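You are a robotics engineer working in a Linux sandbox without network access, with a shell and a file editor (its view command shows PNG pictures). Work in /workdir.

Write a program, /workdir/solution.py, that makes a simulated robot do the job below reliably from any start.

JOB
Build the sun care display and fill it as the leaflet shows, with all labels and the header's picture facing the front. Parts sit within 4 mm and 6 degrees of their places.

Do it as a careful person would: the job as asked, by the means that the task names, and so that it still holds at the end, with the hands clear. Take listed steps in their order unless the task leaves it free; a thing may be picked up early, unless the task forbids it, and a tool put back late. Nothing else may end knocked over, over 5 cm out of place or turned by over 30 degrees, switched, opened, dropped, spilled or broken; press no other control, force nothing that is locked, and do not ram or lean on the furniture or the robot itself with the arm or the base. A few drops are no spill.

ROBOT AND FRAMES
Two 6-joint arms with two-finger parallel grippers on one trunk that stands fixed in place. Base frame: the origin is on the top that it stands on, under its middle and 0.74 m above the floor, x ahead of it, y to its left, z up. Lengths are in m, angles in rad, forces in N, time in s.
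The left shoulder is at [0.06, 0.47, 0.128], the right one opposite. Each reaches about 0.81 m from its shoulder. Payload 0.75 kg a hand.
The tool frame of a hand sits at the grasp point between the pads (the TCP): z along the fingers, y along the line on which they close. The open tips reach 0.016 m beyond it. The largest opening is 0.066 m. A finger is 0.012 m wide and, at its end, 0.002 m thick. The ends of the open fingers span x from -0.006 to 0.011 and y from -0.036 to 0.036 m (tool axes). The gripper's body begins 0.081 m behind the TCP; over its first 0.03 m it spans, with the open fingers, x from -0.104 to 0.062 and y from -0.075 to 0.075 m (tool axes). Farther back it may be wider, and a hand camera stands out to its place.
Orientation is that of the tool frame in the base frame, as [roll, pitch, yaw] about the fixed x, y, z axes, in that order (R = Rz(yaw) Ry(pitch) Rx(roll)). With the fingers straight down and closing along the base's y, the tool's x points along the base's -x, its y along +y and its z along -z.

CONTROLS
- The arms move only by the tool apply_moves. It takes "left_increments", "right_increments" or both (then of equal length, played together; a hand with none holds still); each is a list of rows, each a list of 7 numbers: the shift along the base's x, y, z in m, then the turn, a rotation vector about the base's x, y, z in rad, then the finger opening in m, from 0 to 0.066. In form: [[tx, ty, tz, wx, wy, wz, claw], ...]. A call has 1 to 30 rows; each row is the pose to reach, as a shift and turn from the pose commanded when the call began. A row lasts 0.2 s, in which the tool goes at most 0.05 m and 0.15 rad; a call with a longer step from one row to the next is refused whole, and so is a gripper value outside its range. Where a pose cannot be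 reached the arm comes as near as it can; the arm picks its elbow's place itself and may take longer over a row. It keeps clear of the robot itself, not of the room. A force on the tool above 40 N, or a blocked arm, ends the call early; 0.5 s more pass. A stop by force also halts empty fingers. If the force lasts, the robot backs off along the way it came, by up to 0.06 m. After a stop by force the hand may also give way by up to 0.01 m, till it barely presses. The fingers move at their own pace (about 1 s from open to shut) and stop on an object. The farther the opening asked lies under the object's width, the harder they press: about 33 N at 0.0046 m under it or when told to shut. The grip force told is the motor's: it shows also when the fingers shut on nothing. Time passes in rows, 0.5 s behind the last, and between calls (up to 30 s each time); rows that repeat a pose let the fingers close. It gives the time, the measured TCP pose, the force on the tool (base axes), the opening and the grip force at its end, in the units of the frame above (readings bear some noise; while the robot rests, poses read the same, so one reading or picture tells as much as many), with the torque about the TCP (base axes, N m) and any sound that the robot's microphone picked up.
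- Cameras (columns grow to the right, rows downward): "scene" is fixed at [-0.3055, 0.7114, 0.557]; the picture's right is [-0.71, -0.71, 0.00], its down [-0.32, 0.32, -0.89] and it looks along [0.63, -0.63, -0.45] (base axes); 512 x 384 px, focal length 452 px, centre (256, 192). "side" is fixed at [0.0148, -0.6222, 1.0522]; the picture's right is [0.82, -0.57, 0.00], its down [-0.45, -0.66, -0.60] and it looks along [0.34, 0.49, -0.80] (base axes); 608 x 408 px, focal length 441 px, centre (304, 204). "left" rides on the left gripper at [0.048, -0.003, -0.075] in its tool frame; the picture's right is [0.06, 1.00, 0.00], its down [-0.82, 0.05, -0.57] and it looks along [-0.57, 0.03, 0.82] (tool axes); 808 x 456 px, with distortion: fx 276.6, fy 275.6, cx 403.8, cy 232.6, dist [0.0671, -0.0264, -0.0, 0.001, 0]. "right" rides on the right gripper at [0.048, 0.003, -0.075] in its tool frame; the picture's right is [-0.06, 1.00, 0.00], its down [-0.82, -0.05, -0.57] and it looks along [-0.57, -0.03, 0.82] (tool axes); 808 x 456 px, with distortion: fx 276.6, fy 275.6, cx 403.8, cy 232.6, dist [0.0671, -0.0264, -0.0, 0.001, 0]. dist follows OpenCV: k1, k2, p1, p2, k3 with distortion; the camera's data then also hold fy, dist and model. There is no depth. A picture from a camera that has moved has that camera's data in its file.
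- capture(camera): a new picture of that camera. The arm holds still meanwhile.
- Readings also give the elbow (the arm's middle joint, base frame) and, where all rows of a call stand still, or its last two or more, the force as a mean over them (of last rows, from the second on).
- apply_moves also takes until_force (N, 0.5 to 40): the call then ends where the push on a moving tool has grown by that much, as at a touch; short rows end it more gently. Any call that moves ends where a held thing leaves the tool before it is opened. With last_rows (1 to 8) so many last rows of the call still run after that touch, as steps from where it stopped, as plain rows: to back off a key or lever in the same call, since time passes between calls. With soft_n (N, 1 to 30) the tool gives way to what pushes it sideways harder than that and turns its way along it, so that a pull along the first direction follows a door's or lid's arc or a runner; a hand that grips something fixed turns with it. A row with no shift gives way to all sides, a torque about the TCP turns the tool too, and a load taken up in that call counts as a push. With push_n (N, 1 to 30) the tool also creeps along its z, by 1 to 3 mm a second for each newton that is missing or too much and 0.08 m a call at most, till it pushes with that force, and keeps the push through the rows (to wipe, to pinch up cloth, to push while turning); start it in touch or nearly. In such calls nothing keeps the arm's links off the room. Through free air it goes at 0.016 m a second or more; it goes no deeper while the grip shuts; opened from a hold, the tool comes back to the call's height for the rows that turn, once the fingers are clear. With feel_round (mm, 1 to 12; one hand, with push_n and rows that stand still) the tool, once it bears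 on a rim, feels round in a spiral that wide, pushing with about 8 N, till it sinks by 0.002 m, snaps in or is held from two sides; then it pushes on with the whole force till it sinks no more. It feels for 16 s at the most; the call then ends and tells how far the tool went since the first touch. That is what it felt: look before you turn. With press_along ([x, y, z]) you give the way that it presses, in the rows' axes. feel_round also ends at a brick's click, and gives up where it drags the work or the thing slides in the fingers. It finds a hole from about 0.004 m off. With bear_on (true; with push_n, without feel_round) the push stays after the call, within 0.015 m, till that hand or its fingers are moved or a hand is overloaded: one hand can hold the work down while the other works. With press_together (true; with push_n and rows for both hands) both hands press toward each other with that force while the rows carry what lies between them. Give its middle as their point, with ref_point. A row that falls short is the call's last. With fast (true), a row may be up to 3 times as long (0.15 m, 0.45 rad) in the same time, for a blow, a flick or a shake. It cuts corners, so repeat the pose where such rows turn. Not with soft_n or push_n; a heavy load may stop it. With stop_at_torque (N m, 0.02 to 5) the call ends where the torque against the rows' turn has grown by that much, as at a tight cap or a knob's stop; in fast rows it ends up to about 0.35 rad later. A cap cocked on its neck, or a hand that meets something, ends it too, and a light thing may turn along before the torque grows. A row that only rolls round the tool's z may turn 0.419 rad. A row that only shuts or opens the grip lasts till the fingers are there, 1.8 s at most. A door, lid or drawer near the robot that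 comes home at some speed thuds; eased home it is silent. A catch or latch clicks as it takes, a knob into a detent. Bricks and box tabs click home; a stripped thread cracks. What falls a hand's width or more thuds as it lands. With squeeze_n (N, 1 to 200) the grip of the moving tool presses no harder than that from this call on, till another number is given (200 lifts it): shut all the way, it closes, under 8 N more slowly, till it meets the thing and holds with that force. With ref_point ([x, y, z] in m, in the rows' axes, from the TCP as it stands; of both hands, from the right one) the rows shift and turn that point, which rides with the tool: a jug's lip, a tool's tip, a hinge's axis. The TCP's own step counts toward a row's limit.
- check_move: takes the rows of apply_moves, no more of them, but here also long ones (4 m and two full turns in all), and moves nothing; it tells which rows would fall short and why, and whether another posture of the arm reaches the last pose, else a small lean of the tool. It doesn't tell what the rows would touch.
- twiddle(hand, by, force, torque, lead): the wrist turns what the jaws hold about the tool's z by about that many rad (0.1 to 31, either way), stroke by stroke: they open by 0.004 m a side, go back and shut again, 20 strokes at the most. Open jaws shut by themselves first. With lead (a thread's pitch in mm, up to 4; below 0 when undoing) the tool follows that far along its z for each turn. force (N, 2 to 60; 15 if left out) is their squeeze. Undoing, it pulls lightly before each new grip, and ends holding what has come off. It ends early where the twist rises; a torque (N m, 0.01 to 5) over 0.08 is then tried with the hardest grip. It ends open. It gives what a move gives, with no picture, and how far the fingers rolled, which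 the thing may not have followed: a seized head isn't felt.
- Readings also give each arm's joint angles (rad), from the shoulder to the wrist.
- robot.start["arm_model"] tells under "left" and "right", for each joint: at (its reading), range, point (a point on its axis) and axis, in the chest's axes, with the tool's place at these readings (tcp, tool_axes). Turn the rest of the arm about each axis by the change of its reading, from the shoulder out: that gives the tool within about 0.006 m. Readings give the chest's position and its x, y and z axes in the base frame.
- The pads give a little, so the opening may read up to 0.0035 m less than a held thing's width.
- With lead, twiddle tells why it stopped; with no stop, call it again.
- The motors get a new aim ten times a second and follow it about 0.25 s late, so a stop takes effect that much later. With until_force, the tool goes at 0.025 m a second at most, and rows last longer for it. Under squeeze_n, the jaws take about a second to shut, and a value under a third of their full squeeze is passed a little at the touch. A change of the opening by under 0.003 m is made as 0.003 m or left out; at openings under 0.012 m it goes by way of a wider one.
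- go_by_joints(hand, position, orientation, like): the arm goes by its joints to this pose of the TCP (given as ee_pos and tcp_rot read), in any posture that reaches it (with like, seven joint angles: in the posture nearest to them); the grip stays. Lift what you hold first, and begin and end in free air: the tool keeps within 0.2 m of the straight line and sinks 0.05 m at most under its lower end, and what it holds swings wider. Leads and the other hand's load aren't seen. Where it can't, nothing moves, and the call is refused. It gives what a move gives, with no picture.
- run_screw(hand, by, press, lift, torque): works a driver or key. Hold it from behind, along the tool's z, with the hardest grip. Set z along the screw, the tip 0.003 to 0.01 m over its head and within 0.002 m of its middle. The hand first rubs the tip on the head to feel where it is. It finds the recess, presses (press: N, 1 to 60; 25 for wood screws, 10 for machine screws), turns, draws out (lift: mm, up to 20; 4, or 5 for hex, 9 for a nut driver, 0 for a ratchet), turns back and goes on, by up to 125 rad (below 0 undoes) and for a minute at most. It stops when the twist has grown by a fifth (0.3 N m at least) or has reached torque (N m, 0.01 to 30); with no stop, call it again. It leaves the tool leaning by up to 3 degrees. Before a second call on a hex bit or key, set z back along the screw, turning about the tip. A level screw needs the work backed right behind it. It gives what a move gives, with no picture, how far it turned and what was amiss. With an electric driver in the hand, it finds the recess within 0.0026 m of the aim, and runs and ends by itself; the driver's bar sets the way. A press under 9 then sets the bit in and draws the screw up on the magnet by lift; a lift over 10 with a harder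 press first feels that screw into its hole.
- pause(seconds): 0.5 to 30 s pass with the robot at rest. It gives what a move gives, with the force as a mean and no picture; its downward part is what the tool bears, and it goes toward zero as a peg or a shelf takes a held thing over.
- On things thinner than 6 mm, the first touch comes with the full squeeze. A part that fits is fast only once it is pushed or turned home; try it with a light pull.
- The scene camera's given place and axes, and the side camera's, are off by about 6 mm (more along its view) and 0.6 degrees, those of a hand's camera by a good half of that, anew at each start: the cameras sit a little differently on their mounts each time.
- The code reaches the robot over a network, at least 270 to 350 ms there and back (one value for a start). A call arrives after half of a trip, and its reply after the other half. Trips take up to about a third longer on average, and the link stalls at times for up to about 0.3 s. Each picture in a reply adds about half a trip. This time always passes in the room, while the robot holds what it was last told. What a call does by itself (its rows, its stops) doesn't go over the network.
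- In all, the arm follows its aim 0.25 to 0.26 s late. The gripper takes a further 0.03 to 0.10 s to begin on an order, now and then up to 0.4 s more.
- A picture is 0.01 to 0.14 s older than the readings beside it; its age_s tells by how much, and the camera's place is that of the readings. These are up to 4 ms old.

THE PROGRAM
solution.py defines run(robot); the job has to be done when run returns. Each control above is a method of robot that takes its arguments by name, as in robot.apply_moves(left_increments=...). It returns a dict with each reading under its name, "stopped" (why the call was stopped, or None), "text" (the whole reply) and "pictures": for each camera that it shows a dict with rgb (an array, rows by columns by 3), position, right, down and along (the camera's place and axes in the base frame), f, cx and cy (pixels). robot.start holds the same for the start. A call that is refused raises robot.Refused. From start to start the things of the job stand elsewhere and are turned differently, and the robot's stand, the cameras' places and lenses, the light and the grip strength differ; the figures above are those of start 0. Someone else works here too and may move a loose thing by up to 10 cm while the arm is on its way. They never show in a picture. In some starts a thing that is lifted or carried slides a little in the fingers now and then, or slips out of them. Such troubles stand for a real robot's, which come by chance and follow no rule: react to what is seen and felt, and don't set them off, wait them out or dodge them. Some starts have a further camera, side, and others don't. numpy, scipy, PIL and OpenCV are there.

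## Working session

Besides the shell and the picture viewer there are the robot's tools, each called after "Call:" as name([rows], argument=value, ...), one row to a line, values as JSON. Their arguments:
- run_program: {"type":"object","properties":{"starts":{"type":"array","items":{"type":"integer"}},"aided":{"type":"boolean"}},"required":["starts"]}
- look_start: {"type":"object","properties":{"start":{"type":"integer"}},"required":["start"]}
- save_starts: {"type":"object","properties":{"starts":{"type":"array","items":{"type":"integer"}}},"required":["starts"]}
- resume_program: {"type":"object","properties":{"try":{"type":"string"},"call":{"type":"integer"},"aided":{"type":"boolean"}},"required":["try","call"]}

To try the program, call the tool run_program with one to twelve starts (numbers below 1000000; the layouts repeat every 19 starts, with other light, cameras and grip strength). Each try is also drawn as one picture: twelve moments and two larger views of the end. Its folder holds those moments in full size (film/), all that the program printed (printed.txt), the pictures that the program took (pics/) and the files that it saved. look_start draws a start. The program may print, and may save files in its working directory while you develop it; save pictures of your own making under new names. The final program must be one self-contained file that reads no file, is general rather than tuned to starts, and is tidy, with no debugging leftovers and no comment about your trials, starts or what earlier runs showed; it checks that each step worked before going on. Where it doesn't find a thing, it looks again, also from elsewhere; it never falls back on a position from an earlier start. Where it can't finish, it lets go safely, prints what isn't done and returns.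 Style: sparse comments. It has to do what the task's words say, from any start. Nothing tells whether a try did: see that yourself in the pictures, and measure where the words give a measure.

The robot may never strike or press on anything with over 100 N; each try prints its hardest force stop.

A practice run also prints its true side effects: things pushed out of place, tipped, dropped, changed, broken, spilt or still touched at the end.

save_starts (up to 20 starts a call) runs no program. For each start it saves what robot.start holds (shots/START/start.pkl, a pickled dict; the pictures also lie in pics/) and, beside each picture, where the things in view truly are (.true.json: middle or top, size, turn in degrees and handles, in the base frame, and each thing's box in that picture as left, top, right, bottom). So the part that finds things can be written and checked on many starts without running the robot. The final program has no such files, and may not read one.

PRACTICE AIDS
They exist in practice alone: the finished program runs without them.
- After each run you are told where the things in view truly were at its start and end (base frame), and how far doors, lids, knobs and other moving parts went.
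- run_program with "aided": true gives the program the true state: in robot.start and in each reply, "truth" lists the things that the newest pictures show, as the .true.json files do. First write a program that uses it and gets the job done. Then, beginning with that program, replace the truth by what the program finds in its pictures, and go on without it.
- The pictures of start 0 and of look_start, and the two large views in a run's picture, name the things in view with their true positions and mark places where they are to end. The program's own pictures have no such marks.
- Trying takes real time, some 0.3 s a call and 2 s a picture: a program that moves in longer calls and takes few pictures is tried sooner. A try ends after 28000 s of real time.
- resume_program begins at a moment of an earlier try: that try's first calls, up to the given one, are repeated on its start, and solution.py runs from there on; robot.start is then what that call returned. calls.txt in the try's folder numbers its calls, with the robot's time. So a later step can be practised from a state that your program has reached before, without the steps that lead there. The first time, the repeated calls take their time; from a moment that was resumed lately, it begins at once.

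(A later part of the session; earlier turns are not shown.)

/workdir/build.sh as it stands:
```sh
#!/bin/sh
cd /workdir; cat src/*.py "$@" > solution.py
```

```bash
cd /workdir && cat dev/tail.py dev/lib.py dev/ov.py dev/dry.py dev/fake.py; cat tmp/lay.py; ls runs; cat tmp/dry.txt | head -60
```

```text
# ================= development only
import pickle as _pk, time as _time, traceback as _tb, os as _os, json as _json
_CFG = _json.load(open('/workdir/tmp/cfg.json')) if _os.path.exists('/workdir/tmp/cfg.json') else {}
_NAME = {'plinth': 'display plinth', 'part holder': 'slotted part', 'board holder': 'slotted board', 'shelf': 'display shelf', 'carton': 'cooling',
         'lip balm': 'lip', 'support': 'shelf support', 'topper': 'sun topper'}
class _D:
    rec = []; fits = []; out = None; t = 0; calls = 0; pics = 0; truth = []; job = None; depth = 0; last = {}
def _f(x, d=1): return '[' + ' '.join(f'{v:.{d}f}' for v in np.ravel(x)) + ']'
def note(*a):
    _D.out.write(f'{_D.calls:4d} {_D.t:6.1f} ' + ' ' * _D.depth + ' '.join(map(str, a)) + '\n'); _D.out.flush()
class _Spy:
    def __init__(s, r): s.r = r; s.start = r.start; s.Refused = r.Refused; _D.truth = r.start.get('truth', [])
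    def __getattr__(s, n):
        def f(**k):
            try: m = getattr(s.r, n)(**k)
            except s.Refused as e:
                _D.rec.append((n, k, str(e))); _D.calls += 1; note('REFUSED', n, e); raise
            _D.calls += 1; _D.t = m.get('t', _D.t) or _D.t; _D.truth = m.get('truth') or _D.truth; _D.pics += n == 'capture'
            if 'left_ee_pos' in m: _D.last = m
            c = dict(m); c['pictures'] = {h: {a: b for a, b in p.items() if a != 'rgb'} for h, p in (m.get('pictures') or {}).items()}
            _D.rec.append((n, k, c))
            extra = [l for l in m['text'].split('\n') if l.strip() and not l.startswith(('left_', 'right_', 't:', 'chest', 'taken')) and 'allow a turn' not in l]
            if extra and n != 'capture': note('TEXT', n, ' / '.join(extra)[:300])
            return m
        return f
def _terr(thing):
    k = thing.kind; c = [t for t in _D.truth if t['name'].startswith(_NAME.get(k.name, k.name.split()[0]))]
    if not c or not thing.known: return ''
    m = thing.middle; t = min(c, key=lambda t: np.linalg.norm(m - t['centre']))
    dy = wrap((yaw_of(thing.T) - (t['yaw'] + 90 * (k is SUPPORT)) * DEG) * (k.turns or 0)) / (k.turns or 1) / DEG
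    return f"err{_f((m - t['centre']) / MM)} {dy:.1f}d lean {lean_of(thing.T) / DEG:.1f}/{t['tilt']}"
def _spy(cls, name, before=None, after=None):
    if not hasattr(cls, name): return
    old = getattr(cls, name)
    def new(s, *a, **k):
        if before: note(before(s, *a, **k)); _D.depth += 1
        try: o = old(s, *a, **k)
        except Trouble as e:
            if not hasattr(e, 'told'): e.told = 1; note('TROUBLE', e, '/'.join(f.name for f in _tb.extract_tb(e.__traceback__) if f.name != 'new'))
            raise
        finally: _D.depth -= bool(before)
        if after:
            t = after(s, o, *a, **k)
            if t: note(t)
        return o
    setattr(cls, name, new)
def _nm(x):
    if isinstance(x, Arm): return x.hand[0].upper()
    if isinstance(x, Thing): return x.kind.name
    if isinstance(x, Seat): return x.thing.kind.name
    return str(x) if isinstance(x, (int, float, np.integer, str)) else ''
_oldview = Arm.view
def _view(s, p): v = _oldview(s, p); v.n = _D.pics; v.mount = s.camera.local; v.gap = s.gap; v.lens = s.lens.x; return v
Arm.view = _view
_oldfind = View.find
def _find(s, shape, X, doubt, bl=()):
    f = _oldfind(s, shape, X, doubt, bl); _D.fit = f; _D.X = X; return f
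View.find = _find
_oldfit = Cell.fit
def _fit(s, view, kind, X, *a, **k):
    _D.fit = None; o = _oldfit(s, view, kind, X, *a, **k); f = _D.fit
    _D.fits.append(dict(n=view.n, hand=view.arm.hand, kind=kind.name, exp=X, X=f.X if f else None, ok=bool(o), lens=view.lens, mount=view.mount, gap=view.gap, share=f.share if f else 0))
    _D.said = (f'n{f.count} s{f.share:.2f} u{f.surprise:.1f} d{_f(offset(X, f.X) / [MM, MM, MM, DEG, DEG, DEG])}' if f else '')
    return o
Cell.fit = _fit
_spy(Cell, 'track', None, lambda s, o, v, t, *a, **k: f"#{v.n}{_nm(v.arm)} {_nm(t)} {o} {_D.said} {_terr(t)}{'' if t.faced else ' unfaced'}")
_spy(Job, 'search', None, lambda s, o, t, *a, **k: f"search {_nm(t)} {o} {_f(t.middle / MM, 0)} {_terr(t)}")
for _n in ('install', 'inspect', 'pick', 'insert', 'put_down', 'let_go', 'relocate', 'take_stock', 'park', 'recover', 'verify', 'stage', 'press', 'enter'):
    _spy(Job, _n, lambda s, *a, _n=_n, **k: _n.upper() + ' ' + ' '.join(map(_nm, a)))
def _plan(s, o, seat, *a, **k):
    G = o[1]['take']
    return f"plan {_nm(o[0])} w{o[1]['width'] / MM:.0f} spot{_f(apply(G, PAD) / MM, 0)} z{_f(G[:3, 2], 2)} x{_f(G[:3, 0], 2)} {'STAGE ' + _f(o[3][:2, 3] / MM, 0) if o[2] is None else ''}"
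_spy(Job, 'plan', None, _plan)
_spy(Job, 'seated', None, lambda s, o, seat: f"seated {_nm(seat)} {o} {_f(seat.error() / [MM, MM, MM, DEG, DEG, DEG])}")
def _line(s, o, *Ts, **k):
    T = Ts[-1]; p = s.load.local[:3, 3] if s.load else PAD
    return f"{'line' if k.get('free', 1) else 'press'} {_nm(s)} miss{_f((apply(s.tool, p) - apply(T, p)) / MM)} {_where(s)} F{_f(_D.last[s.hand + '_contact_force'], 0)}"
_spy(Arm, 'line', None, _line)
def _where(s):
    j = _D.job; t = s.load
    if not t: return ''
    seat = [x for x in j.seats if x.thing is t][0]; x = seat.error() / UNITS; x[2] -= seat.depth / MM
    x[2] += 0; return 'at' + _f(x) if abs(x[:3]).max() < 50 else f'z {t.T[2, 3] / MM:.1f}'
_spy(Arm, 'creep', None, lambda s, o, steps: f"{'wiggle' if len(steps) > 20 else 'creep'} {_nm(s)} {_f(np.sum(steps, 0) / MM, 0) if len(steps) <= 20 else ''} {_where(s)} F{_f(_D.last[s.hand + '_contact_force'], 0)} {o or ''}")
_spy(Arm, 'set_jaw', None, lambda s, o, j, **k: f"jaw {_nm(s)} {j / MM:.1f} -> {s.gap / MM:.1f} {_D.last[s.hand + '_grip_force']}N {o or ''}")
_spy(Cell, 'go', None, lambda s, o, arm, q, *a, **k: f"go {_nm(arm)} {_f(arm.tool[:3, 3] / MM, 0)} q{_f(q, 2)} miss{_f((arm.tool[:3, 3] - arm.pose_at(q)[:3, 3]) / MM)}")
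_KINDS = {k.name: k for v in list(globals().values()) for k in (v if isinstance(v, list) else [v]) if isinstance(k, Kind)}
class _P(_pk.Pickler):
    def persistent_id(s, o):
        if isinstance(o, _Spy): return 'robot', 0
        if isinstance(o, Kind): return 'kind', o.name
        if isinstance(o, type) and globals().get(o.__name__) is o and o.__module__ == Kind.__module__: return 'class', o.__name__
def _load(path, robot):
    class U(_pk.Unpickler):
        def persistent_load(s, p): return robot if p[0] == 'robot' else _KINDS[p[1]] if p[0] == 'kind' else globals()[p[1]]
    return U(open(path, 'rb')).load()
def _save(job, tag):
    keep = [a.sample for a in job.arms]
    for a in job.arms:
        a.sample = v = object.__new__(View); v.__dict__.update({k: x for k, x in keep[job.arms.index(a)].__dict__.items() if k not in ('rgb', 'image', 'light', 'ridges', 'bare', 'paints')})
    with open(f'ck_{_D.calls}.pkl', 'wb') as f: _P(f).dump((job, _D.calls, _D.pics))
    for a, v in zip(job.arms, keep): a.sample = v
    note('CHECKPOINT', tag)
class _Stop(BaseException): pass
_oldinstall = Job.install
def _install(s, seat, *a, **k):
    if not _D.depth and not _CFG.get('nock'): _save(s, _nm(seat))
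    if s.seats.index(seat) >= _CFG.get('upto', 99): raise _Stop
    return _oldinstall(s, seat, *a, **k)
Job.install = _install
_oldinit, _oldrun = Job.__init__, run
def _init(s, robot):
    if robot.start.get('t', 0) > 0.5 or 'arm_model' not in robot.start:
        job, _D.calls, _D.pics = _load(_CFG['resume'], robot); _D.first = _D.pics
        s.__dict__.update(job.__dict__); Job.take_stock = lambda s: None; s.left.other, s.right.other = s.right, s.left
    else: _oldinit(s, robot)
    _D.job = s
Job.__init__ = _init
def run(robot):
    _D.out = open('log.txt', 'w'); _D.first = 0; t0 = _time.process_time()
    start = dict(robot.start); start['pictures'] = {h: p for h, p in start.get('pictures', {}).items() if h in SIDE}
    try: _oldrun(_Spy(robot))
    except _Stop: pass
    except Exception as e:
        note(_tb.format_exc()); print('CRASH', repr(e)[:200], '/'.join(f'{f.name}' for f in _tb.extract_tb(e.__traceback__) if f.name != 'new'))
    for t in _D.job.things: note('END', _nm(t), _f(t.middle / MM), _terr(t))
    print(f'calls {_D.calls} pics {_D.pics} t {_D.t:.0f} cpu {_time.process_time() - t0:.0f} done {len(_D.job.done)}')
    if not _CFG.get('norec'): _pk.dump(dict(start=start, rec=_D.rec, fits=_D.fits, first=_D.first), open('rec.pkl', 'wb'))
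import sys,glob,os,pickle,time,json
os.environ['OMP_NUM_THREADS']=os.environ['OPENBLAS_NUM_THREADS']='1'
for f in sorted(glob.glob('/workdir/src/*.py')): exec(compile(open(f).read(),f,'exec'))
sys.path[:0]=['/workdir/tmp','/workdir/dev']
from mont import mont
np.set_printoptions(precision=2,suppress=True,linewidth=200)
KINDS={k.name:k for v in list(globals().values()) for k in (v if isinstance(v,list) else [v]) if isinstance(k,Kind)}
class Rec:
    def __init__(s,d):
        s.d=d=d if d.startswith('/') else glob.glob(f'/workdir/runs/{d}')[0];s.__dict__.update(pickle.load(open(d+'/rec.pkl','rb')))
        s.caps=[r for r in s.rec if r[0]=='capture']
        s.files=[f for f in sorted(glob.glob(d+'/pics/*.png'),key=lambda f:int(os.path.basename(f).split('_')[0]))][-len(s.caps):]
    def picture(s,n):
        k=n-s.first-1;h=s.caps[k][1]['camera'];assert h in s.files[k]
        return dict(s.caps[k][2]['pictures'][h],rgb=cv2.imread(s.files[k])[:,:,::-1].copy())
class Diverged(BaseException): pass
class Replay:
    class Refused(Exception): pass
    def __init__(s,rec,k=0,n=None): s.R=rec;s.start=rec.start;s.k=k;s.n=rec.first if n is None else n
    def __getattr__(s,name):
        def f(**kw):
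            if s.k>=len(s.R.rec) or s.R.rec[s.k][0]!=name: raise Diverged(f'{s.k} {name}')
            m=s.R.rec[s.k][2];s.k+=1
            if isinstance(m,str): raise s.Refused(m)
            if name=='capture': s.n+=1;m=dict(m,pictures={kw['camera']:s.R.picture(s.n)})
            return m
        return f
def overlay(R,n,z=1.0,kinds=None,crop=None,size=400,marks=True):
    p=R.picture(n);fs=[f for f in R.fits if f['n']==n and (not kinds or any(f['kind'].startswith(k) for k in kinds))]
    v=View(p,fs[0]['lens'] if fs else np.zeros(3))
    if fs: mask_fingers(v,fs[0]['mount'],fs[0]['gap'])
    if crop and fs:
        f=fs[-1];X=f['X'] if f['X'] is not None else f['exp'];sh=KINDS[f['kind']].shape
        c=apply(X,sh.middle*[1,1,crop[1]]);px=v.project(c);h=crop[0]*MM*277/c[2];z=size/2/h;o=px+h;W=H=size
    else: o=v.size-1.;W,H=(v.size*z).astype(int)
    im=cv2.warpAffine(v.rgb[:,:,::-1].copy(),np.array([[-1/z,0,o[0]],[0,-1/z,o[1]]]),(W,H),flags=cv2.INTER_CUBIC|cv2.WARP_INVERSE_MAP)
    for f in fs if marks else ():
        sh=KINDS[f['kind']].shape
        for X,fitted in([(f['X'],1)] if f['ok'] else [(f['exp'],0),(f['X'],1)]):
            if X is None: continue
            i,px,nn,sg=v.trace(sh,X)
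            if not len(i): continue
            g,st=v.edges(px,nn,sg,1.5)
            for a,ok in zip((o-px)*z,(st>3.5)&(abs(g)<.9)): cv2.circle(im,tuple(int(round(x*8)) for x in a),6,((0,255,0) if ok else (0,0,255)) if fitted else (255,0,255),-1,cv2.LINE_AA,3)
    return im
def sag(q,sh=np.zeros(3)):
    T, elbow, wrist = (v[0] for v in frames(q, sh))
    out = np.array([np.cos(q[0]), np.sin(q[0]), 0])
    e, w, t = ((p - sh) @ out for p in (elbow, wrist, T[:3, 3]))
    return np.array([0,2.8*(3.9 * e + 4.4 * (e + w) + 3.9 * (w + t)), 2.4*(4.4 * (w - e) + 3.9 * (w + t - 2 * e)),0,0,0])*1e-3
"""ov.py run cols zoom|cR[,zshare] n... [kind...]"""
exec(open('/workdir/dev/lib.py').read())
a=sys.argv[1:];R=Rec(a[0]);ns=[];kinds=[];marks=True
for x in a[3:]:
    if x=='raw': marks=False
    elif x[0].isdigit(): ns+=list(range(int(x.split('-')[0]),int(x.split('-')[-1])+1))
    else: kinds.append(x)
crop=(list(map(float,a[2][1:].split(',')))+[1])[:2] if a[2][0]=='c' else None
mont([overlay(R,n,1 if crop else float(a[2]),kinds,crop,marks=marks) for n in ns],'/workdir/tmp/a.png',int(a[1]),1,[str(n) for n in ns])
"""kinematic dry run with perfect perception"""
import sys,glob,time,traceback
for f in sorted(glob.glob('/workdir/src/*.py')): exec(compile(open(f).read(),f,'exec'))
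sys.path.insert(0,'/workdir/dev')
from fake import Fake,truth
np.set_printoptions(precision=2,suppress=True,linewidth=200)
NAME={'plinth':'display plinth','part holder':'slotted part','header':'header','shelf':'display shelf','carton':'cooling','lip balm':'lip'}
class F(Fake):
    def apply_moves(s,**k):
        m=super().apply_moves(**k);m['stopped']=None
        for h in SIDE:
            if h+'_increments' in k and k[h+'_increments'][-1][6]==0: m[h+'_finger_gap']=s.width
        return m
Arm.command=lambda s,q,way:q-s.error
class Dry(Job):
    def __init__(s,r):
        super().__init__(r);s.r=r;s.tr=list(r.start['truth']);s.log=[]
        for a in s.arms: a.look=lambda a=a:(setattr(r,'pics',r.pics+1),a.view(r.start['pictures'][a.hand]))[1]
    def calibrate(s,a): s.belief.assume(a.camera,a.wrist,s.belief.relate(a.camera,a.wrist)[0],spread(.3,.2))
    def search(s,thing,views,lying=False):
        k=thing.kind;c=s.plinth.T[:3,3]
        if k is LEAFLET: T=pose([c[0]+.22,c[1]-.35,0],rz(-np.pi/2))
        elif k is BALL: T=pose([c[0]+.295,c[1]+.46,0],rz(-np.pi/2))
        else:
            t=[t for t in s.tr if t['name'].startswith(NAME.get(k.name,k.name.split()[0]))][0];s.tr.remove(t);T=pose([*t['centre'][:2],t['foot_top_z'][0]],rz(t['yaw']*DEG))
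        thing.put(None,T,ON_TABLE);thing.known=True
        if k is HEADER: s.stand.put(None,upright(T,0),ON_TABLE);s.stand.known=True;thing.depth=.016
        return True
    def stock_holder(s,views): return super().stock_holder([])
    def fit(s,view,kind,X,doubt,bl):
        i,px,n,sg=view.trace(kind.shape,X,bl)
        if len(i)<30: return None
        J=np.c_[view.slopes(kind.shape.points[i],X,n),((px-view.centre)*n).sum(1),n]
        return Fit(X,J.T@J*min(1,40/len(i))*3,np.zeros(9),np.ones(len(i),bool),0)
    def read_label(s,*a): pass
    def feed(s,arm,place,depth): arm.line(place@inv(arm.load.local));return True
    def plan(s,seat,aside=False):
        o=super().plan(seat,aside);arm,g,p,l=o;k=seat.thing.kind;s.r.width=g['width'];G=g['hold'];gs=np.array([g],GRIP)
        pr=[prices(arm,k,T[None],gs,d,Room(arm,s.bodies([seat.thing])),st)[0,0] for T,d,st in((seat.thing.T,seat.thing.depth,'take'),(p.T@l if p else l,seat.depth if p else 0,'hold'))]
        sk=np.linalg.norm(offset(G,g['take'])[3:])/DEG;x=apply(G,PAD)[0]*1e3
        s.log.append(f"{k.name[:3]}:{arm.hand[0].upper()}{'*' if p is None else ''}{'!' if aside else ''}"+(f"w{g['width']*1e3:.0f}" if k in(CARTON,SHELF,*TUBES) and g['width']>.03 else '')+(f"x{x:.0f}" if abs(x)>1 else '')+(f"sk{sk:.0f}" if sk>1 else '')+(f"l{np.degrees(np.arccos(-G[2,2])):.0f}({sum(pr):.1f})" if sum(pr)>2.5 else ''));return o
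    def recover(s):
        e=sys.exc_info()[1];s.log.append(f'!!{e} '+'/'.join(f.name for f in traceback.extract_tb(e.__traceback__)[1:]))
        for a in s.arms:
            if a.load: a.load.put(None,pose([0,2,0]),IN_SLOT)
            a.load=None;a.jaw=OPEN;a.follow([PARK*[-a.side,1,1,1,1,1]])
        raise Skip
    def install(s,seat,aside=False):
        try: super().install(seat,aside)
        except Skip:
            if not aside: seat.thing.put(seat.parent,seat.local,IN_SLOT)
class Skip(Exception): pass
if __name__=='__main__':
  for n in map(int,sys.argv[1:]):
    r=F(n);j=Dry(r);t=time.time()
    try: j.work()
    except Exception: traceback.print_exc()
    print(n,f'{r.t:.0f}s p{r.pics} cpu{time.time()-t:.0f}',' '.join(j.log),flush=True)
import pickle,json,glob,numpy as np
from scipy.spatial.transform import Rotation as Rot
import sys;sys.path.insert(0,'/workdir/tmp')
from lay import truth
class Fake:
    class Refused(Exception): pass
    def __init__(s,n):
        s.start=pickle.load(open(f'/workdir/shots/{n}/start.pkl','rb'));s.start['truth']=truth(n);s.m=dict(s.start);s.m['text']='';s.t=0;s.pics=0
    def go_by_joints(s,hand,position,orientation,like): s.m[hand+'_ee_pos']=position;s.m[hand+'_tcp_rot']=orientation;return s.m
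    def apply_moves(s,**k):
        for h in('left','right'):
            r=k.get(h+'_increments')
            if r:
                r=np.array(r);assert len(r)<=30;p=np.vstack([np.zeros(7),r]);R=Rot.from_rotvec(p[:,3:6])
                assert np.linalg.norm(np.diff(p[:,:3],axis=0),axis=1).max()<=.05 and (R[1:]*R[:-1].inv()).magnitude().max()<=.15
                s.m[h+'_ee_pos']=s.m[h+'_ee_pos']+r[-1,:3];s.m[h+'_tcp_rot']=(R[-1]*Rot.from_euler('xyz',s.m[h+'_tcp_rot'])).as_euler('xyz');s.m[h+'_finger_gap']=r[-1,6];s.t+=len(r)*.2+.9
        return s.m
    def capture(s,camera): s.pics+=1;return s.m
    def check_move(s,**k): return s.m
import json,glob,pickle,cv2,numpy as np,sys
sys.path.insert(0,'tmp')
from mont import mont
def truth(s):
    T={}
    for f in glob.glob(f'shots/{s}/pics/*.true.json'):
        for t in json.load(open(f))['things']:
            T[(t['name'],tuple(t['centre']))]=t
    return [T[k] for k in sorted(T)]
COL={'blue':(255,80,0),'cooling':(255,100,180),'display plinth':(160,160,0),'display shelf':(80,200,220),'green':(0,200,0),'header':(255,200,0),'lip':(180,80,255),'orange':(0,120,255),'shelf support':(90,90,90),'slotted':(40,80,130),'sun':(0,160,255),'white':(130,130,130),'yellow':(0,220,220)}
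if __name__=='__main__':
  ims=[]
  for s in range(19):
    im=np.full((270,430,3),255,np.uint8)
    P=lambda x,y:(int(225-y*300),int(245-x*300))
    for y in(.47,-.47):
        cv2.circle(im,P(.06,y),25,(0,0,0),1)
    cv2.circle(im,P(0,0),13,(0,0,0),1)
    for t in truth(s):
        c=[v for k,v in COL.items() if t['name'].startswith(k)][0]
        a=np.radians(t['yaw']);R=np.array([[np.cos(a),-np.sin(a)],[np.sin(a),np.cos(a)]])
        q=[R@(np.array(t['size'][:2])/2*k)+t['centre'][:2] for k in[(1,1),(1,-1),(-1,-1),(-1,1)]]
        cv2.polylines(im,[np.array([P(*p) for p in q])],True,c,2)
    ims.append(im)
  mont(ims,'tmp/m2.png',4)
  for n in ['display plinth','display shelf','header board','slotted part holder','sun topper']:
    print(n)
    for s in range(19):
        print('  ',s,[(t['centre'][:2],t['yaw']) for t in truth(s) if t['name']==n][0],end='' if s%3!=2 else '\n')
    print()
002_start0
003_start4
003_start8
004_start10
004_start12
004_start4
004_start8
005_start10
005_start4
006_start10
006_start4
007_start13
007_start8
008_start13
009_start4
009_start8
010_start4
011_start4
012_start0
012_start1
012_start8
013_start4
014_start1
014_start4
014_start8
015_start27
015_start4
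016_start27
016_start4
1 755s p181 cpu44 sup:L sup:L she:Rw56 hea:L top:L gre:R* gre:L car:R* car:Lw60 whi:R yel:R ora:R* ora:R blu:R lip:R* lip:L lip:R
2 746s p178 cpu29 sup:L sup:L she:Rw56 hea:Lx-60l56(3.5) top:L gre:R car:R* car:Lw60 whi:R* whi:L yel:R ora:R blu:R lip:R* lip:L lip:R
3 652s p163 cpu23 sup:L sup:L she:Rw56 hea:R top:L gre:R car:Rw60 whi:R yel:R ora:R blu:R lip:L lip:R
4 817s p190 cpu40 sup:L sup:L she:Rw56 hea:L top:L gre:R* gre:L car:R* car:Lw60 whi:R yel:R* yel:L ora:R* ora:R blu:R lip:R* lip:L lip:R
5 682s p167 cpu43 sup:L sup:L she:Rx-42l21(3.2) hea:L top:L gre:R car:Rw60 whi:R yel:R ora:R blu:R lip:R lip:R
6 637s p155 cpu24 !!there is no grip for the support plan/plan sup:L she:Rw56 hea:L top:Ll49(2.8) gre:R car:Rw60 whi:R yel:R ora:R blu:R lip:R lip:R
7 742s p179 cpu30 sup:L sup:L she:Rw56 hea:L top:L gre:R car:Rw60 whi:R yel:R*w48 yel:R ora:R*w48 ora:R blu:R lip:R* lip:L lip:R
9 676s p170 cpu26 sup:L sup:L she:Rw56 hea:L top:L gre:R car:R* car:Rw60 whi:R yel:R ora:R blu:R lip:R lip:R
10 699s p170 cpu27 sup:L sup:L she:Rw56x-30 hea:L top:L gre:R car:Rw60 whi:R yel:R ora:R blu:R lip:R* lip:L lip:R
11 712s p170 cpu27 sup:L sup:L she:Rw56 hea:Rx28 top:L gre:R car:Rw60 whi:Rl12(3.5) yel:R*w48l50(3.1) yel:R ora:R blu:R lip:R lip:R
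12 640s p163 cpu26 sup:L sup:L she:Rw56x30 hea:Lx-60l49(3.2) top:R gre:R car:Rw60 whi:R yel:R ora:R blu:R lip:R lip:R
13 699s p170 cpu28 sup:L sup:L she:Rx42l21(3.3) hea:L top:L gre:R* gre:L car:Rw60 whi:R yel:R ora:R blu:R lip:L lip:R
14 726s p171 cpu26 sup:L sup:L she:Rw56 hea:L top:L gre:R car:R* car:Rw60 whi:R yel:R ora:R blu:R lip:R lip:R
15 659s p169 cpu27 sup:L sup:L she:Rw56 hea:Lx-28 top:L gre:R car:Rw60 whi:R* whi:L yel:R ora:R blu:R lip:L lip:R
Traceback (most recent call last):
  File "/workdir/dev/dry.py", line 56, in <module>
    try: j.work()
         ~~~~~~^^
  File "/workdir/src/i_job.py", line 405, in work
    self.take_stock()
    ~~~~~~~~~~~~~~~^^
  File "/workdir/src/i_job.py", line 179, in take_stock
    arm.line(shifted(arm.tool, [-0.02, 0, 0.31 - arm.tool[2, 3]]), jaw=OPEN)
    ~~~~~~~~^^^^^^^^^^^^^^^^^^^^^^^^^^^^^^^^^^^^^^^^^^^^^^^^^^^^^^^^^^^^^^^^
  File "/workdir/src/f_arm.py", line 188, in line
    raise Trouble("the way is out of reach")
Trouble: the way is out of reach
16 0s p0 cpu0 
17 717s p173 cpu30 sup:L sup:L she:Rw56 hea:L top:L gre:R car:R* car:Lw60 whi:R* whi:L yel:R ora:L blu:R lip:L lip:R
18 711s p173 cpu35 sup:L sup:L she:Rw56 hea:L top:L gre:R car:R* car:Rw60 whi:R yel:R ora:Rl50(3.3) blu:R lip:R* lip:L lip:R
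```

View /workdir/start0/pics/000_side.png

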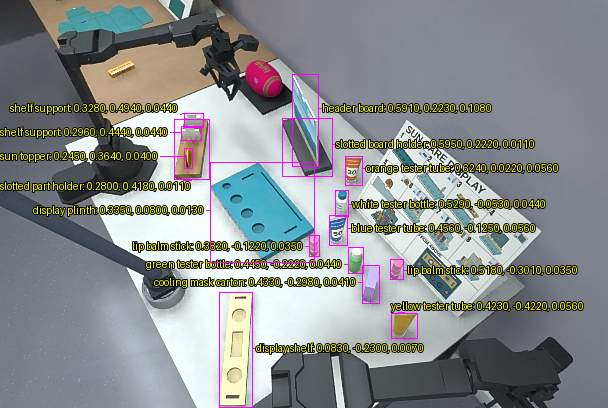

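View /workdir/start0/pics/000_scene.png

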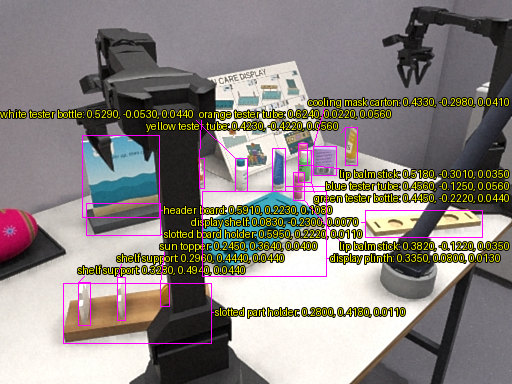

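```bash
cd /workdir && echo '{}' > tmp/cfg.json && ./build.sh dev/tail.py && python3 -c "import solution" && df -h /workdir | tail -1 && du -sh runs
```

```text
/dev/vda        252G  2.1G   80G   3% /
645M	runs
```

Call:
run_program(starts=[8,4,1], aided=true)

```text
start 8: the program ran to its end; ended at 545 s after 197 calls; force stops 0; side effects: ds sun is still touched; picture: runs/017_start8/film.png
truly, at the start (base frame, m): shelf support middle [0.326, 0.433, 0.044], turned -89.0 degrees; shelf support middle [0.326, 0.373, 0.044], turned -89.0 degrees; display shelf middle [0.193, -0.322, 0.007], turned 94.0 degrees; header board middle [0.557, 0.137, 0.108], turned -88.0 degrees; sun topper middle [0.327, 0.278, 0.04], turned -89.0 degrees; yellow tester tube middle [0.346, -0.477, 0.056], turned 166.0 degrees; orange tester tube middle [0.479, -0.093, 0.056], turned 68.0 degrees; blue tester tube middle [0.492, -0.286, 0.056], turned 63.0 degrees; green tester bottle middle [0.331, -0.246, 0.044], turned -149.0 degrees; white tester bottle middle [0.422, -0.334, 0.044], turned 2.0 degrees; cooling mask carton middle [0.426, -0.558, 0.041], turned -128.0 degrees; lip balm stick middle [0.498, -0.404, 0.035], turned 171.0 degrees; lip balm stick middle [0.571, -0.051, 0.035], turned 76.0 degrees; display plinth middle [0.335, -0.02, 0.013], turned -90.0 degrees; slotted part holder middle [0.326, 0.343, 0.011], turned -89.0 degrees; slotted board holder middle [0.561, 0.137, 0.011], turned -88.0 degrees
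truly, at the end (base frame, m): shelf support middle [0.363, -0.138, 0.048], turned -90.0 degrees; shelf support middle [0.363, 0.098, 0.048], turned -90.0 degrees; display shelf middle [0.362, -0.02, 0.073], turned -90.0 degrees; header board middle [0.402, -0.02, 0.109], turned -90.0 degrees; sun topper middle [0.397, -0.02, 0.256], turned -90.0 degrees; yellow tester tube middle [0.346, -0.477, 0.056], turned 166.0 degrees; orange tester tube middle [0.249, -0.38, 0.056], turned 30.0 degrees; blue tester tube middle [0.492, -0.286, 0.056], turned 63.0 degrees; green tester bottle middle [0.331, -0.246, 0.044], turned -149.0 degrees; white tester bottle middle [0.422, -0.334, 0.044], turned 2.0 degrees; cooling mask carton middle [0.426, -0.558, 0.041], turned -128.0 degrees; lip balm stick middle [0.498, -0.404, 0.035], turned 171.0 degrees; lip balm stick middle [0.571, -0.051, 0.035], turned 76.0 degrees; display plinth middle [0.335, -0.02, 0.013], turned -90.0 degrees; slotted board holder middle [0.561, 0.138, 0.011], turned -88.0 degrees; leaflet middle [0.652, -0.383, 0.133], turned -90.0 degrees
CRASH Trouble('stuck') run/run/work/_install/install/recover
calls 197 pics 75 t 544 cpu 125 done 4

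start 4: the program ran to its end; ended at 600 s after 208 calls; force stops 0; side effects: ds sun is still touched; picture: runs/017_start4/film.png
truly, at the start (base frame, m): shelf support middle [0.213, 0.512, 0.044], turned -75.0 degrees; shelf support middle [0.229, 0.454, 0.044], turned -75.0 degrees; display shelf middle [0.282, -0.343, 0.007], turned -91.0 degrees; header board middle [0.615, 0.17, 0.108], turned -71.0 degrees; sun topper middle [0.253, 0.362, 0.04], turned -75.0 degrees; yellow tester tube middle [0.175, -0.31, 0.056], turned -151.0 degrees; orange tester tube middle [0.4, -0.137, 0.056], turned 50.0 degrees; blue tester tube middle [0.208, -0.123, 0.056], turned -52.0 degrees; green tester bottle middle [0.503, -0.242, 0.044], turned 134.0 degrees; white tester bottle middle [0.427, -0.382, 0.044], turned 96.0 degrees; cooling mask carton middle [0.434, -0.314, 0.041], turned 164.0 degrees; lip balm stick middle [0.486, -0.385, 0.035], turned 139.0 degrees; lip balm stick middle [0.437, -0.22, 0.035], turned 163.0 degrees; display plinth middle [0.335, 0.08, 0.013], turned -90.0 degrees; slotted board holder middle [0.618, 0.172, 0.011], turned -71.0 degrees; slotted part holder middle [0.237, 0.425, 0.011], turned -75.0 degrees
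truly, at the end (base frame, m): shelf support middle [0.363, -0.038, 0.048], turned 90.0 degrees; shelf support middle [0.363, 0.198, 0.048], turned -90.0 degrees; display shelf middle [0.363, 0.08, 0.073], turned -90.0 degrees; header board middle [0.402, 0.081, 0.109], turned -90.0 degrees; sun topper middle [0.398, 0.081, 0.253], turned -90.0 degrees; yellow tester tube middle [0.175, -0.31, 0.056], turned -151.0 degrees; orange tester tube middle [0.4, -0.137, 0.056], turned 50.0 degrees; blue tester tube middle [0.208, -0.123, 0.056], turned -52.0 degrees; green tester bottle middle [0.503, -0.242, 0.044], turned 134.0 degrees; white tester bottle middle [0.427, -0.382, 0.044], turned 96.0 degrees; cooling mask carton middle [0.434, -0.314, 0.041], turned 164.0 degrees; lip balm stick middle [0.486, -0.385, 0.035], turned 139.0 degrees; lip balm stick middle [0.437, -0.22, 0.035], turned 163.0 degrees; display plinth middle [0.335, 0.08, 0.013], turned -90.0 degrees; slotted board holder middle [0.618, 0.172, 0.011], turned -71.0 degrees
CRASH Trouble('stuck') run/run/work/_install/install/recover
calls 208 pics 77 t 599 cpu 126 done 4

start 1: the program ran to its end; ended at 498 s after 177 calls; force stops 0; side effects: ds sun is still touched; picture: runs/017_start1/film.png
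truly, at the start (base frame, m): shelf support middle [0.363, 0.461, 0.044], turned -87.0 degrees; shelf support middle [0.366, 0.402, 0.044], turned -87.0 degrees; display shelf middle [0.15, -0.124, 0.007], turned -96.0 degrees; header board middle [0.59, 0.229, 0.108], turned -72.0 degrees; sun topper middle [0.371, 0.307, 0.04], turned -87.0 degrees; yellow tester tube middle [0.464, -0.306, 0.056], turned -136.0 degrees; orange tester tube middle [0.506, -0.156, 0.056], turned 95.0 degrees; blue tester tube middle [0.306, -0.206, 0.056], turned 37.0 degrees; green tester bottle middle [0.48, -0.003, 0.044], turned -136.0 degrees; white tester bottle middle [0.457, -0.376, 0.044], turned -79.0 degrees; cooling mask carton middle [0.438, -0.181, 0.041], turned -108.0 degrees; lip balm stick middle [0.271, -0.354, 0.035], turned 145.0 degrees; lip balm stick middle [0.473, -0.079, 0.035], turned -104.0 degrees; display plinth middle [0.335, 0.08, 0.013], turned -90.0 degrees; slotted part holder middle [0.368, 0.372, 0.011], turned -87.0 degrees; slotted board holder middle [0.593, 0.23, 0.011], turned -72.0 degrees
truly, at the end (base frame, m): shelf support middle [0.363, -0.038, 0.048], turned -90.0 degrees; shelf support middle [0.363, 0.198, 0.048], turned 90.0 degrees; display shelf middle [0.363, 0.08, 0.073], turned -90.0 degrees; header board middle [0.404, 0.08, 0.109], turned -90.0 degrees; sun topper middle [0.403, 0.08, 0.25], turned -90.0 degrees; yellow tester tube middle [0.464, -0.306, 0.056], turned -136.0 degrees; orange tester tube middle [0.506, -0.156, 0.056], turned 95.0 degrees; blue tester tube middle [0.306, -0.206, 0.056], turned 37.0 degrees; green tester bottle middle [0.48, -0.003, 0.044], turned -136.0 degrees; white tester bottle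 middle [0.457, -0.376, 0.044], turned -79.0 degrees; cooling mask carton middle [0.438, -0.181, 0.041], turned -108.0 degrees; lip balm stick middle [0.271, -0.354, 0.035], turned 145.0 degrees; lip balm stick middle [0.473, -0.079, 0.035], turned -104.0 degrees; display plinth middle [0.335, 0.08, 0.013], turned -90.0 degrees; slotted board holder middle [0.593, 0.23, 0.011], turned -72.0 degrees; slotted part holder middle [0.367, 0.372, 0.011], turned -87.0 degrees
CRASH Trouble('stuck') run/run/work/_install/install/recover
calls 177 pics 70 t 497 cpu 123 done 4
```

```bash
cd /workdir && awk '/INSTALL header/,0' runs/017_start8/log.txt | cut -c1-170 | head -130
```

```text
 144  408.0 INSTALL header
 144  408.0  INSPECT header
 144  408.0   PARK R
 145  412.1    go R [295 -557 368] q[-0.35 -0.35 1.45 0.00 1.90 0.00] miss[1.0 -1.6 -0.6]
 146  416.8   go L [468 217 306] q[-0.54 0.12 1.23 -0.03 1.32 0.07] miss[0.1 0.2 0.0]
 147  416.8   #55L header True n172 s0.91 u3.8 d[1.3 -9.6 -1.0 2.3 0.0 -0.7] err[5.3 -0.7 0.4] -0.1d lean 2.5/2
 147  416.8  plan L w4 spot[0 0 178] z[0.67 0.00 -0.74] x[0.74 0.00 0.67] 
 147  416.8  PICK L header 
 147  416.8   PARK R
 148  424.1   go L [557 171 238] q[-0.33 0.59 0.84 -0.67 1.41 -1.91] miss[1.0 -0.4 -1.5]
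 149  424.1   #56L header True n122 s0.92 u0.9 d[-0.9 -2.4 -0.9 -0.4 0.1 -0.1] err[4.1 -0.2 0.3] -0.2d lean 2.2/2
 150  427.6   line L miss[-0.4 0.2 -5.4]  F[-8 3 -5]
 151  430.0   line L miss[-0.0 -0.1 1.1]  F[4 -1 2]
 152  432.9   line L miss[-0.6 -1.1 -1.8]  F[-1 1 -1]
 153  432.9   #57L header True n81 s0.92 u7.3 d[0.5 -2.8 -0.6 -0.8 0.1 0.0] err[3.7 -0.7 0.3] -0.1d lean 1.9/2
 154  435.1   jaw L 0.0 -> 3.1 33.4N 
 155  438.4   line L miss[-2.8 1.9 -2.3] z 38.6 F[-2 2 -3]
 156  438.4   #58L header True n103 s0.91 u0.1 d[-0.6 0.6 0.5 0.2 0.1 0.1] err[4.3 -0.6 -0.7] -0.3d lean 2.3/2
 156  438.4  INSERT L header 
 157  446.1   go L [409 -14 218] q[-0.79 0.50 1.05 -0.56 1.10 -2.22] miss[0.3 0.8 -1.7]
 158  446.1   #59L plinth True n178 s0.86 u0.4 d[-0.4 1.0 0.5 0.0 -0.0 -0.0] err[3.8 -1.0 1.0] -0.2d lean 0.0/0
 158  446.1   #59L header True n109 s0.94 u0.5 d[-0.4 -0.7 0.3 -0.2 0.1 -0.0] err[4.0 -0.3 -0.5] -0.1d lean 0.5/0
 159  452.8   go R [323 -91 221] q[1.02 0.13 1.48 -0.13 1.20 0.39] miss[0.8 -1.5 1.7]
 160  452.8   #60R plinth True n178 s0.98 u0.5 d[0.4 -1.1 -0.4 -0.1 -0.1 0.1] err[3.5 -1.0 1.0] -0.2d lean 0.0/0
 160  452.8   #60R header True n101 s0.99 u1.1 d[1.1 -0.4 0.4 0.2 -0.2 -0.1] err[3.3 -1.5 0.3] -0.2d lean 0.3/0
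 161  458.8   go R [393 -200 206] q[0.54 0.08 1.60 0.32 1.24 -1.01] miss[-1.0 -1.9 2.0]
 162  458.8   #61R plinth True n317 s0.98 u0.4 d[-0.1 0.9 0.4 0.1 0.1 0.0] err[3.7 -1.2 1.0] -0.2d lean 0.0/0
 162  458.8   #61R header True n186 s0.96 u0.8 d[-1.1 0.2 0.2 -0.2 0.4 0.0] err[3.5 -1.3 -0.2] -0.1d lean 0.4/0
 163  465.4   go R [330 -97 194] q[0.99 0.03 1.73 -0.15 0.87 0.30] miss[-1.0 0.4 0.6]
 164  465.4   #62R plinth True n152 s0.97 u0.2 d[0.4 -0.4 -0.2 -0.1 -0.0 -0.0] err[3.7 -1.3 1.0] -0.2d lean 0.0/0
 164  465.4   #62R header True n87 s0.78 u0.2 d[0.5 0.2 -0.0 0.1 -0.1 -0.1] err[4.2 -1.6 0.1] -0.2d lean 0.3/0
 164  465.4   ENTER L header   
 165  469.3    line L miss[-0.0 0.4 -2.4] at[-3.4 -2.0 6.6 -3.1 1.8 -0.1] F[7 -7 2]
 166  469.3    #63L plinth True n218 s0.99 u0.3 d[-0.0 0.1 0.3 -0.0 -0.0 -0.1] err[3.8 -1.3 1.0] -0.2d lean 0.0/0
 166  469.3    #63L header True n94 s0.80 u0.1 d[-0.0 -0.2 -0.0 -0.1 -0.0 -0.1] err[4.1 -1.2 -0.4] -0.3d lean 3.6/4
 167  469.3    #64R plinth True n152 s0.98 u0.5 d[0.3 -0.3 -0.2 -0.0 -0.0 0.0] err[3.7 -1.3 1.0] -0.2d lean 0.0/0
 167  469.3    #64R header True n90 s0.91 u0.1 d[-0.1 0.1 -0.1 0.1 0.0 0.0] err[4.2 -1.2 -0.4] -0.2d lean 3.6/4
 168  473.8    press L miss[0.3 -0.5 -0.6] at[-2.5 2.3 -1.6 -3.0 1.3 0.2] F[-11 10 -5]
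 169  476.2    press L miss[1.2 3.6 -2.6] at[-0.6 2.2 -8.9 -1.7 1.8 0.1] F[10 -8 2]
 170  478.8    press L miss[0.0 0.4 -0.7] at[-0.4 0.0 -19.6 -0.3 0.2 0.1] F[10 -9 2]
 171  478.8   #65R plinth True n151 s1.00 u0.7 d[-0.2 -0.4 0.2 -0.0 0.0 0.0] err[3.7 -1.3 1.0] -0.2d lean 0.0/0
 171  478.8   #65R header True n99 s0.83 u0.4 d[-0.0 -0.1 -0.1 0.1 -0.1 0.0] err[4.0 -1.5 -0.2] -0.1d lean 0.3/0
 171  478.8   LET_GO L plinth 0.018000000000000002
 172  480.9    jaw L 15.1 -> 15.1 0.2N 
 173  484.3    line L miss[-0.7 1.6 -1.2]  F[-6 4 -4]
 174  486.3    jaw L 66.0 -> 65.5 0.0N 
 175  486.3   #66R plinth True n150 s1.00 u0.2 d[-0.1 0.0 0.1 -0.0 -0.0 0.0] err[3.8 -1.3 1.0] -0.2d lean 0.0/0
 175  486.3   #66R header True n163 s0.86 u1.3 d[-0.0 0.7 -0.2 2.2 -0.1 0.0] err[3.7 -1.3 -0.5] -0.1d lean 1.9/2
 176  486.3   #67L plinth True n307 s0.86 u1.1 d[-1.3 -0.1 -0.1 0.0 0.2 -0.1] err[3.8 -1.3 1.0] -0.2d lean 0.0/0
 176  486.3   #67L header True n142 s0.95 u0.2 d[0.1 -0.0 0.3 0.0 -0.1 -0.1] err[3.6 -1.2 -0.4] -0.2d lean 1.9/2
 176  486.3  seated header True [-0.2 0.2 -1.9 1.9 -0.0 -0.0]
 176  486.3 CHECKPOINT topper
 176  486.3 INSTALL topper
 176  486.3  INSPECT topper
 176  486.3   PARK R
 177  493.4    go R [294 -555 368] q[-0.35 -0.35 1.45 0.00 1.90 0.00] miss[-0.2 0.6 -0.9]
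 178  498.2   go L [329 274 151] q[-0.65 -0.04 1.88 0.03 1.32 -2.44] miss[1.3 -0.7 2.2]
 179  498.2   #68L part holder True n151 s0.96 u0.7 d[1.2 0.5 -0.2 -0.0 0.2 -0.1] err[4.6 -2.1 -0.0] -0.6d lean 0.1/0
 179  498.2   #68L topper True n84 s0.97 u0.6 d[-0.6 -0.1 -0.4 -0.7 -0.1 0.4] err[4.4 -1.8 0.1] -0.2d lean 0.6/0
 179  498.2  plan L w12 spot[0 0 39] z[0.57 0.00 -0.82] x[-0.82 0.00 -0.57] 
 179  498.2  PICK L topper 
 179  498.2   PARK R
 181  507.9   go L [332 301 115] q[-0.20 -0.13 2.24 -0.72 1.03 1.74] miss[0.3 -0.7 -0.1]
 182  507.9   #69L part holder True n60 s1.00 u0.6 d[-2.1 0.1 -0.1 -0.0 0.1 -0.0] err[4.9 -0.4 -0.0] -0.6d lean 0.1/0
 182  507.9   #69L topper True n104 s0.90 u1.1 d[-0.0 -0.1 -0.4 0.4 -0.0 -0.1] err[4.0 -0.0 -0.2] -0.4d lean 0.4/0
 183  511.1   line L miss[-1.0 -0.3 -0.5]  F[1 -0 -2]
 184  513.9   line L miss[-0.2 1.3 -1.3]  F[-1 0 -1]
 185  513.9   #70L topper True n85 s0.88 u1.4 d[0.6 0.2 -0.5 0.2 0.1 -0.1] err[4.1 -0.5 -0.4] -0.4d lean 0.2/0
 186  517.1   line L miss[0.2 -0.1 0.0]  F[0 -0 -0]
 187  518.8   jaw L 0.0 -> 11.0 21.5N 
 188  521.8   line L miss[-1.3 1.2 -0.9] z 39.5 F[-1 -1 -2]
 189  521.8   #71L topper True n80 s0.91 u0.3 d[1.4 0.1 0.1 -0.2 -1.4 0.2] err[4.7 -1.1 -0.1] -0.3d lean 1.5/1
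 189  521.8  INSERT L topper 
 190  528.6   go L [401 -18 274] q[-0.85 0.62 0.62 -0.36 1.43 0.70] miss[1.1 1.7 2.7]
 191  528.6   #72L plinth True n86 s1.00 u0.1 d[-0.4 0.3 -0.0 0.0 0.0 0.0] err[3.8 -1.1 1.0] -0.1d lean 0.0/0
 191  528.6   #72L header None  err[3.6 -1.0 -0.4] -0.2d lean 1.9/2
 191  528.6   #72L topper True n75 s0.85 u0.6 d[-0.2 -0.0 -0.2 0.1 0.6 -0.3] err[4.8 -0.6 -0.2] -0.4d lean 2.3/3
 192  534.4   go R [327 -115 381] q[0.95 0.04 1.09 -0.04 1.48 0.07] miss[0.9 -0.9 2.5]
 193  534.4   #73R plinth True n69 s1.00 u0.1 d[-0.2 -0.4 -0.2 -0.0 -0.0 0.0] err[3.7 -1.0 1.0] -0.1d lean 0.0/0
 193  534.4   #73R header True n168 s0.91 u0.8 d[0.5 -0.4 0.0 0.1 0.0 0.0] err[3.1 -1.3 -0.5] -0.2d lean 2.0/2
 193  534.4   #73R topper True n179 s0.90 u1.4 d[-0.4 -0.1 -0.6 0.3 -0.2 0.1] err[4.2 -1.0 -0.9] -0.7d lean 2.5/3
 194  540.9   go R [456 -139 262] q[0.35 0.48 1.12 1.07 1.60 -1.61] miss[2.0 -0.3 -2.4]
 195  540.9   #74R plinth None  err[3.8 -1.4 1.0] -0.3d lean 0.0/0
 195  540.9   #74R header True n174 s0.98 u0.6 d[-0.1 1.4 0.2 0.0 0.1 -0.2] err[3.8 -1.5 -0.4] -0.3d lean 1.9/2
 195  540.9   #74R topper True n171 s0.89 u1.1 d[-0.2 -0.0 0.7 -0.2 -0.4 -0.2] err[4.2 -0.2 0.1] -0.7d lean 2.6/3
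 196  544.4   go R [447 -115 266] q[0.42 0.50 1.01 0.97 1.59 -1.51] miss[1.3 -0.7 -2.3]
 197  544.4   #75R plinth None  err[4.0 -1.3 1.0] -0.3d lean 0.0/0
 197  544.4   #75R header True n172 s0.98 u0.5 d[-0.1 0.2 -0.2 -0.0 0.1 0.1] err[3.8 -1.5 -0.5] -0.2d lean 1.9/2
 197  544.4   #75R topper True n183 s0.94 u1.2 d[-1.1 -0.5 0.2 -0.2 0.5 -0.0] err[4.0 -0.2 0.2] -0.8d lean 2.5/3
 197  544.4   ENTER L topper   
 197  544.4    TROUBLE the way is out of reach line
 197  544.4  RECOVER 
 197  544.4   TROUBLE stuck recover
 197  544.4 Traceback (most recent call last):
  File "solution.py", line 1788, in install
    self.insert(arm, seat, local)
    ~~~~~~~~~~~^^^^^^^^^^^^^^^^^^
  File "solution.py", line 1848, in new
    try: o = old(s, *a, **k)
             ~~~^^^^^^^^^^^^
  File "solution.py", line 1752, in insert
    if self.enter(arm, seat, local, way, measure):
       ~~~~~~~~~~^^^^^^^^^^^^^^^^^^^^^^^^^^^^^^^^
  File "solution.py", line 1848, in new
    try: o = old(s, *a, **k)
             ~~~^^^^^^^^^^^^
  File "solution.py", line 1711, in enter
    arm.line(tool(*start), speed=0.15)
    ~~~~~~~~^^^^^^^^^^^^^^^^^^^^^^^^^^
  File "solution.py", line 1848, in new
    try: o = old(s, *a, **k)
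             ~~~^^^^^^^^^^^^
  File "solution.py", line 934, in line
    raise Trouble("the way is out of reach")
<run_path>.Trouble: the way is out of reach

During handling of the above exception, another exception occurred:

Traceback (most recent call last):
  File "solution.py", line 1933, in run
    try: _oldrun(_Spy(robot))
         ~~~~~~~^^^^^^^^^^^^^
  File "solution.py", line 1809, in run
    Job(robot).work()
    ~~~~~~~~~~~~~~~^^
  File "solution.py", line 1802, in work
    self.install(seat)
    ~~~~~~~~~~~~^^^^^^
  File "solution.py", line 1920, in _install
    return _oldinstall(s, seat, *a, **k)
```

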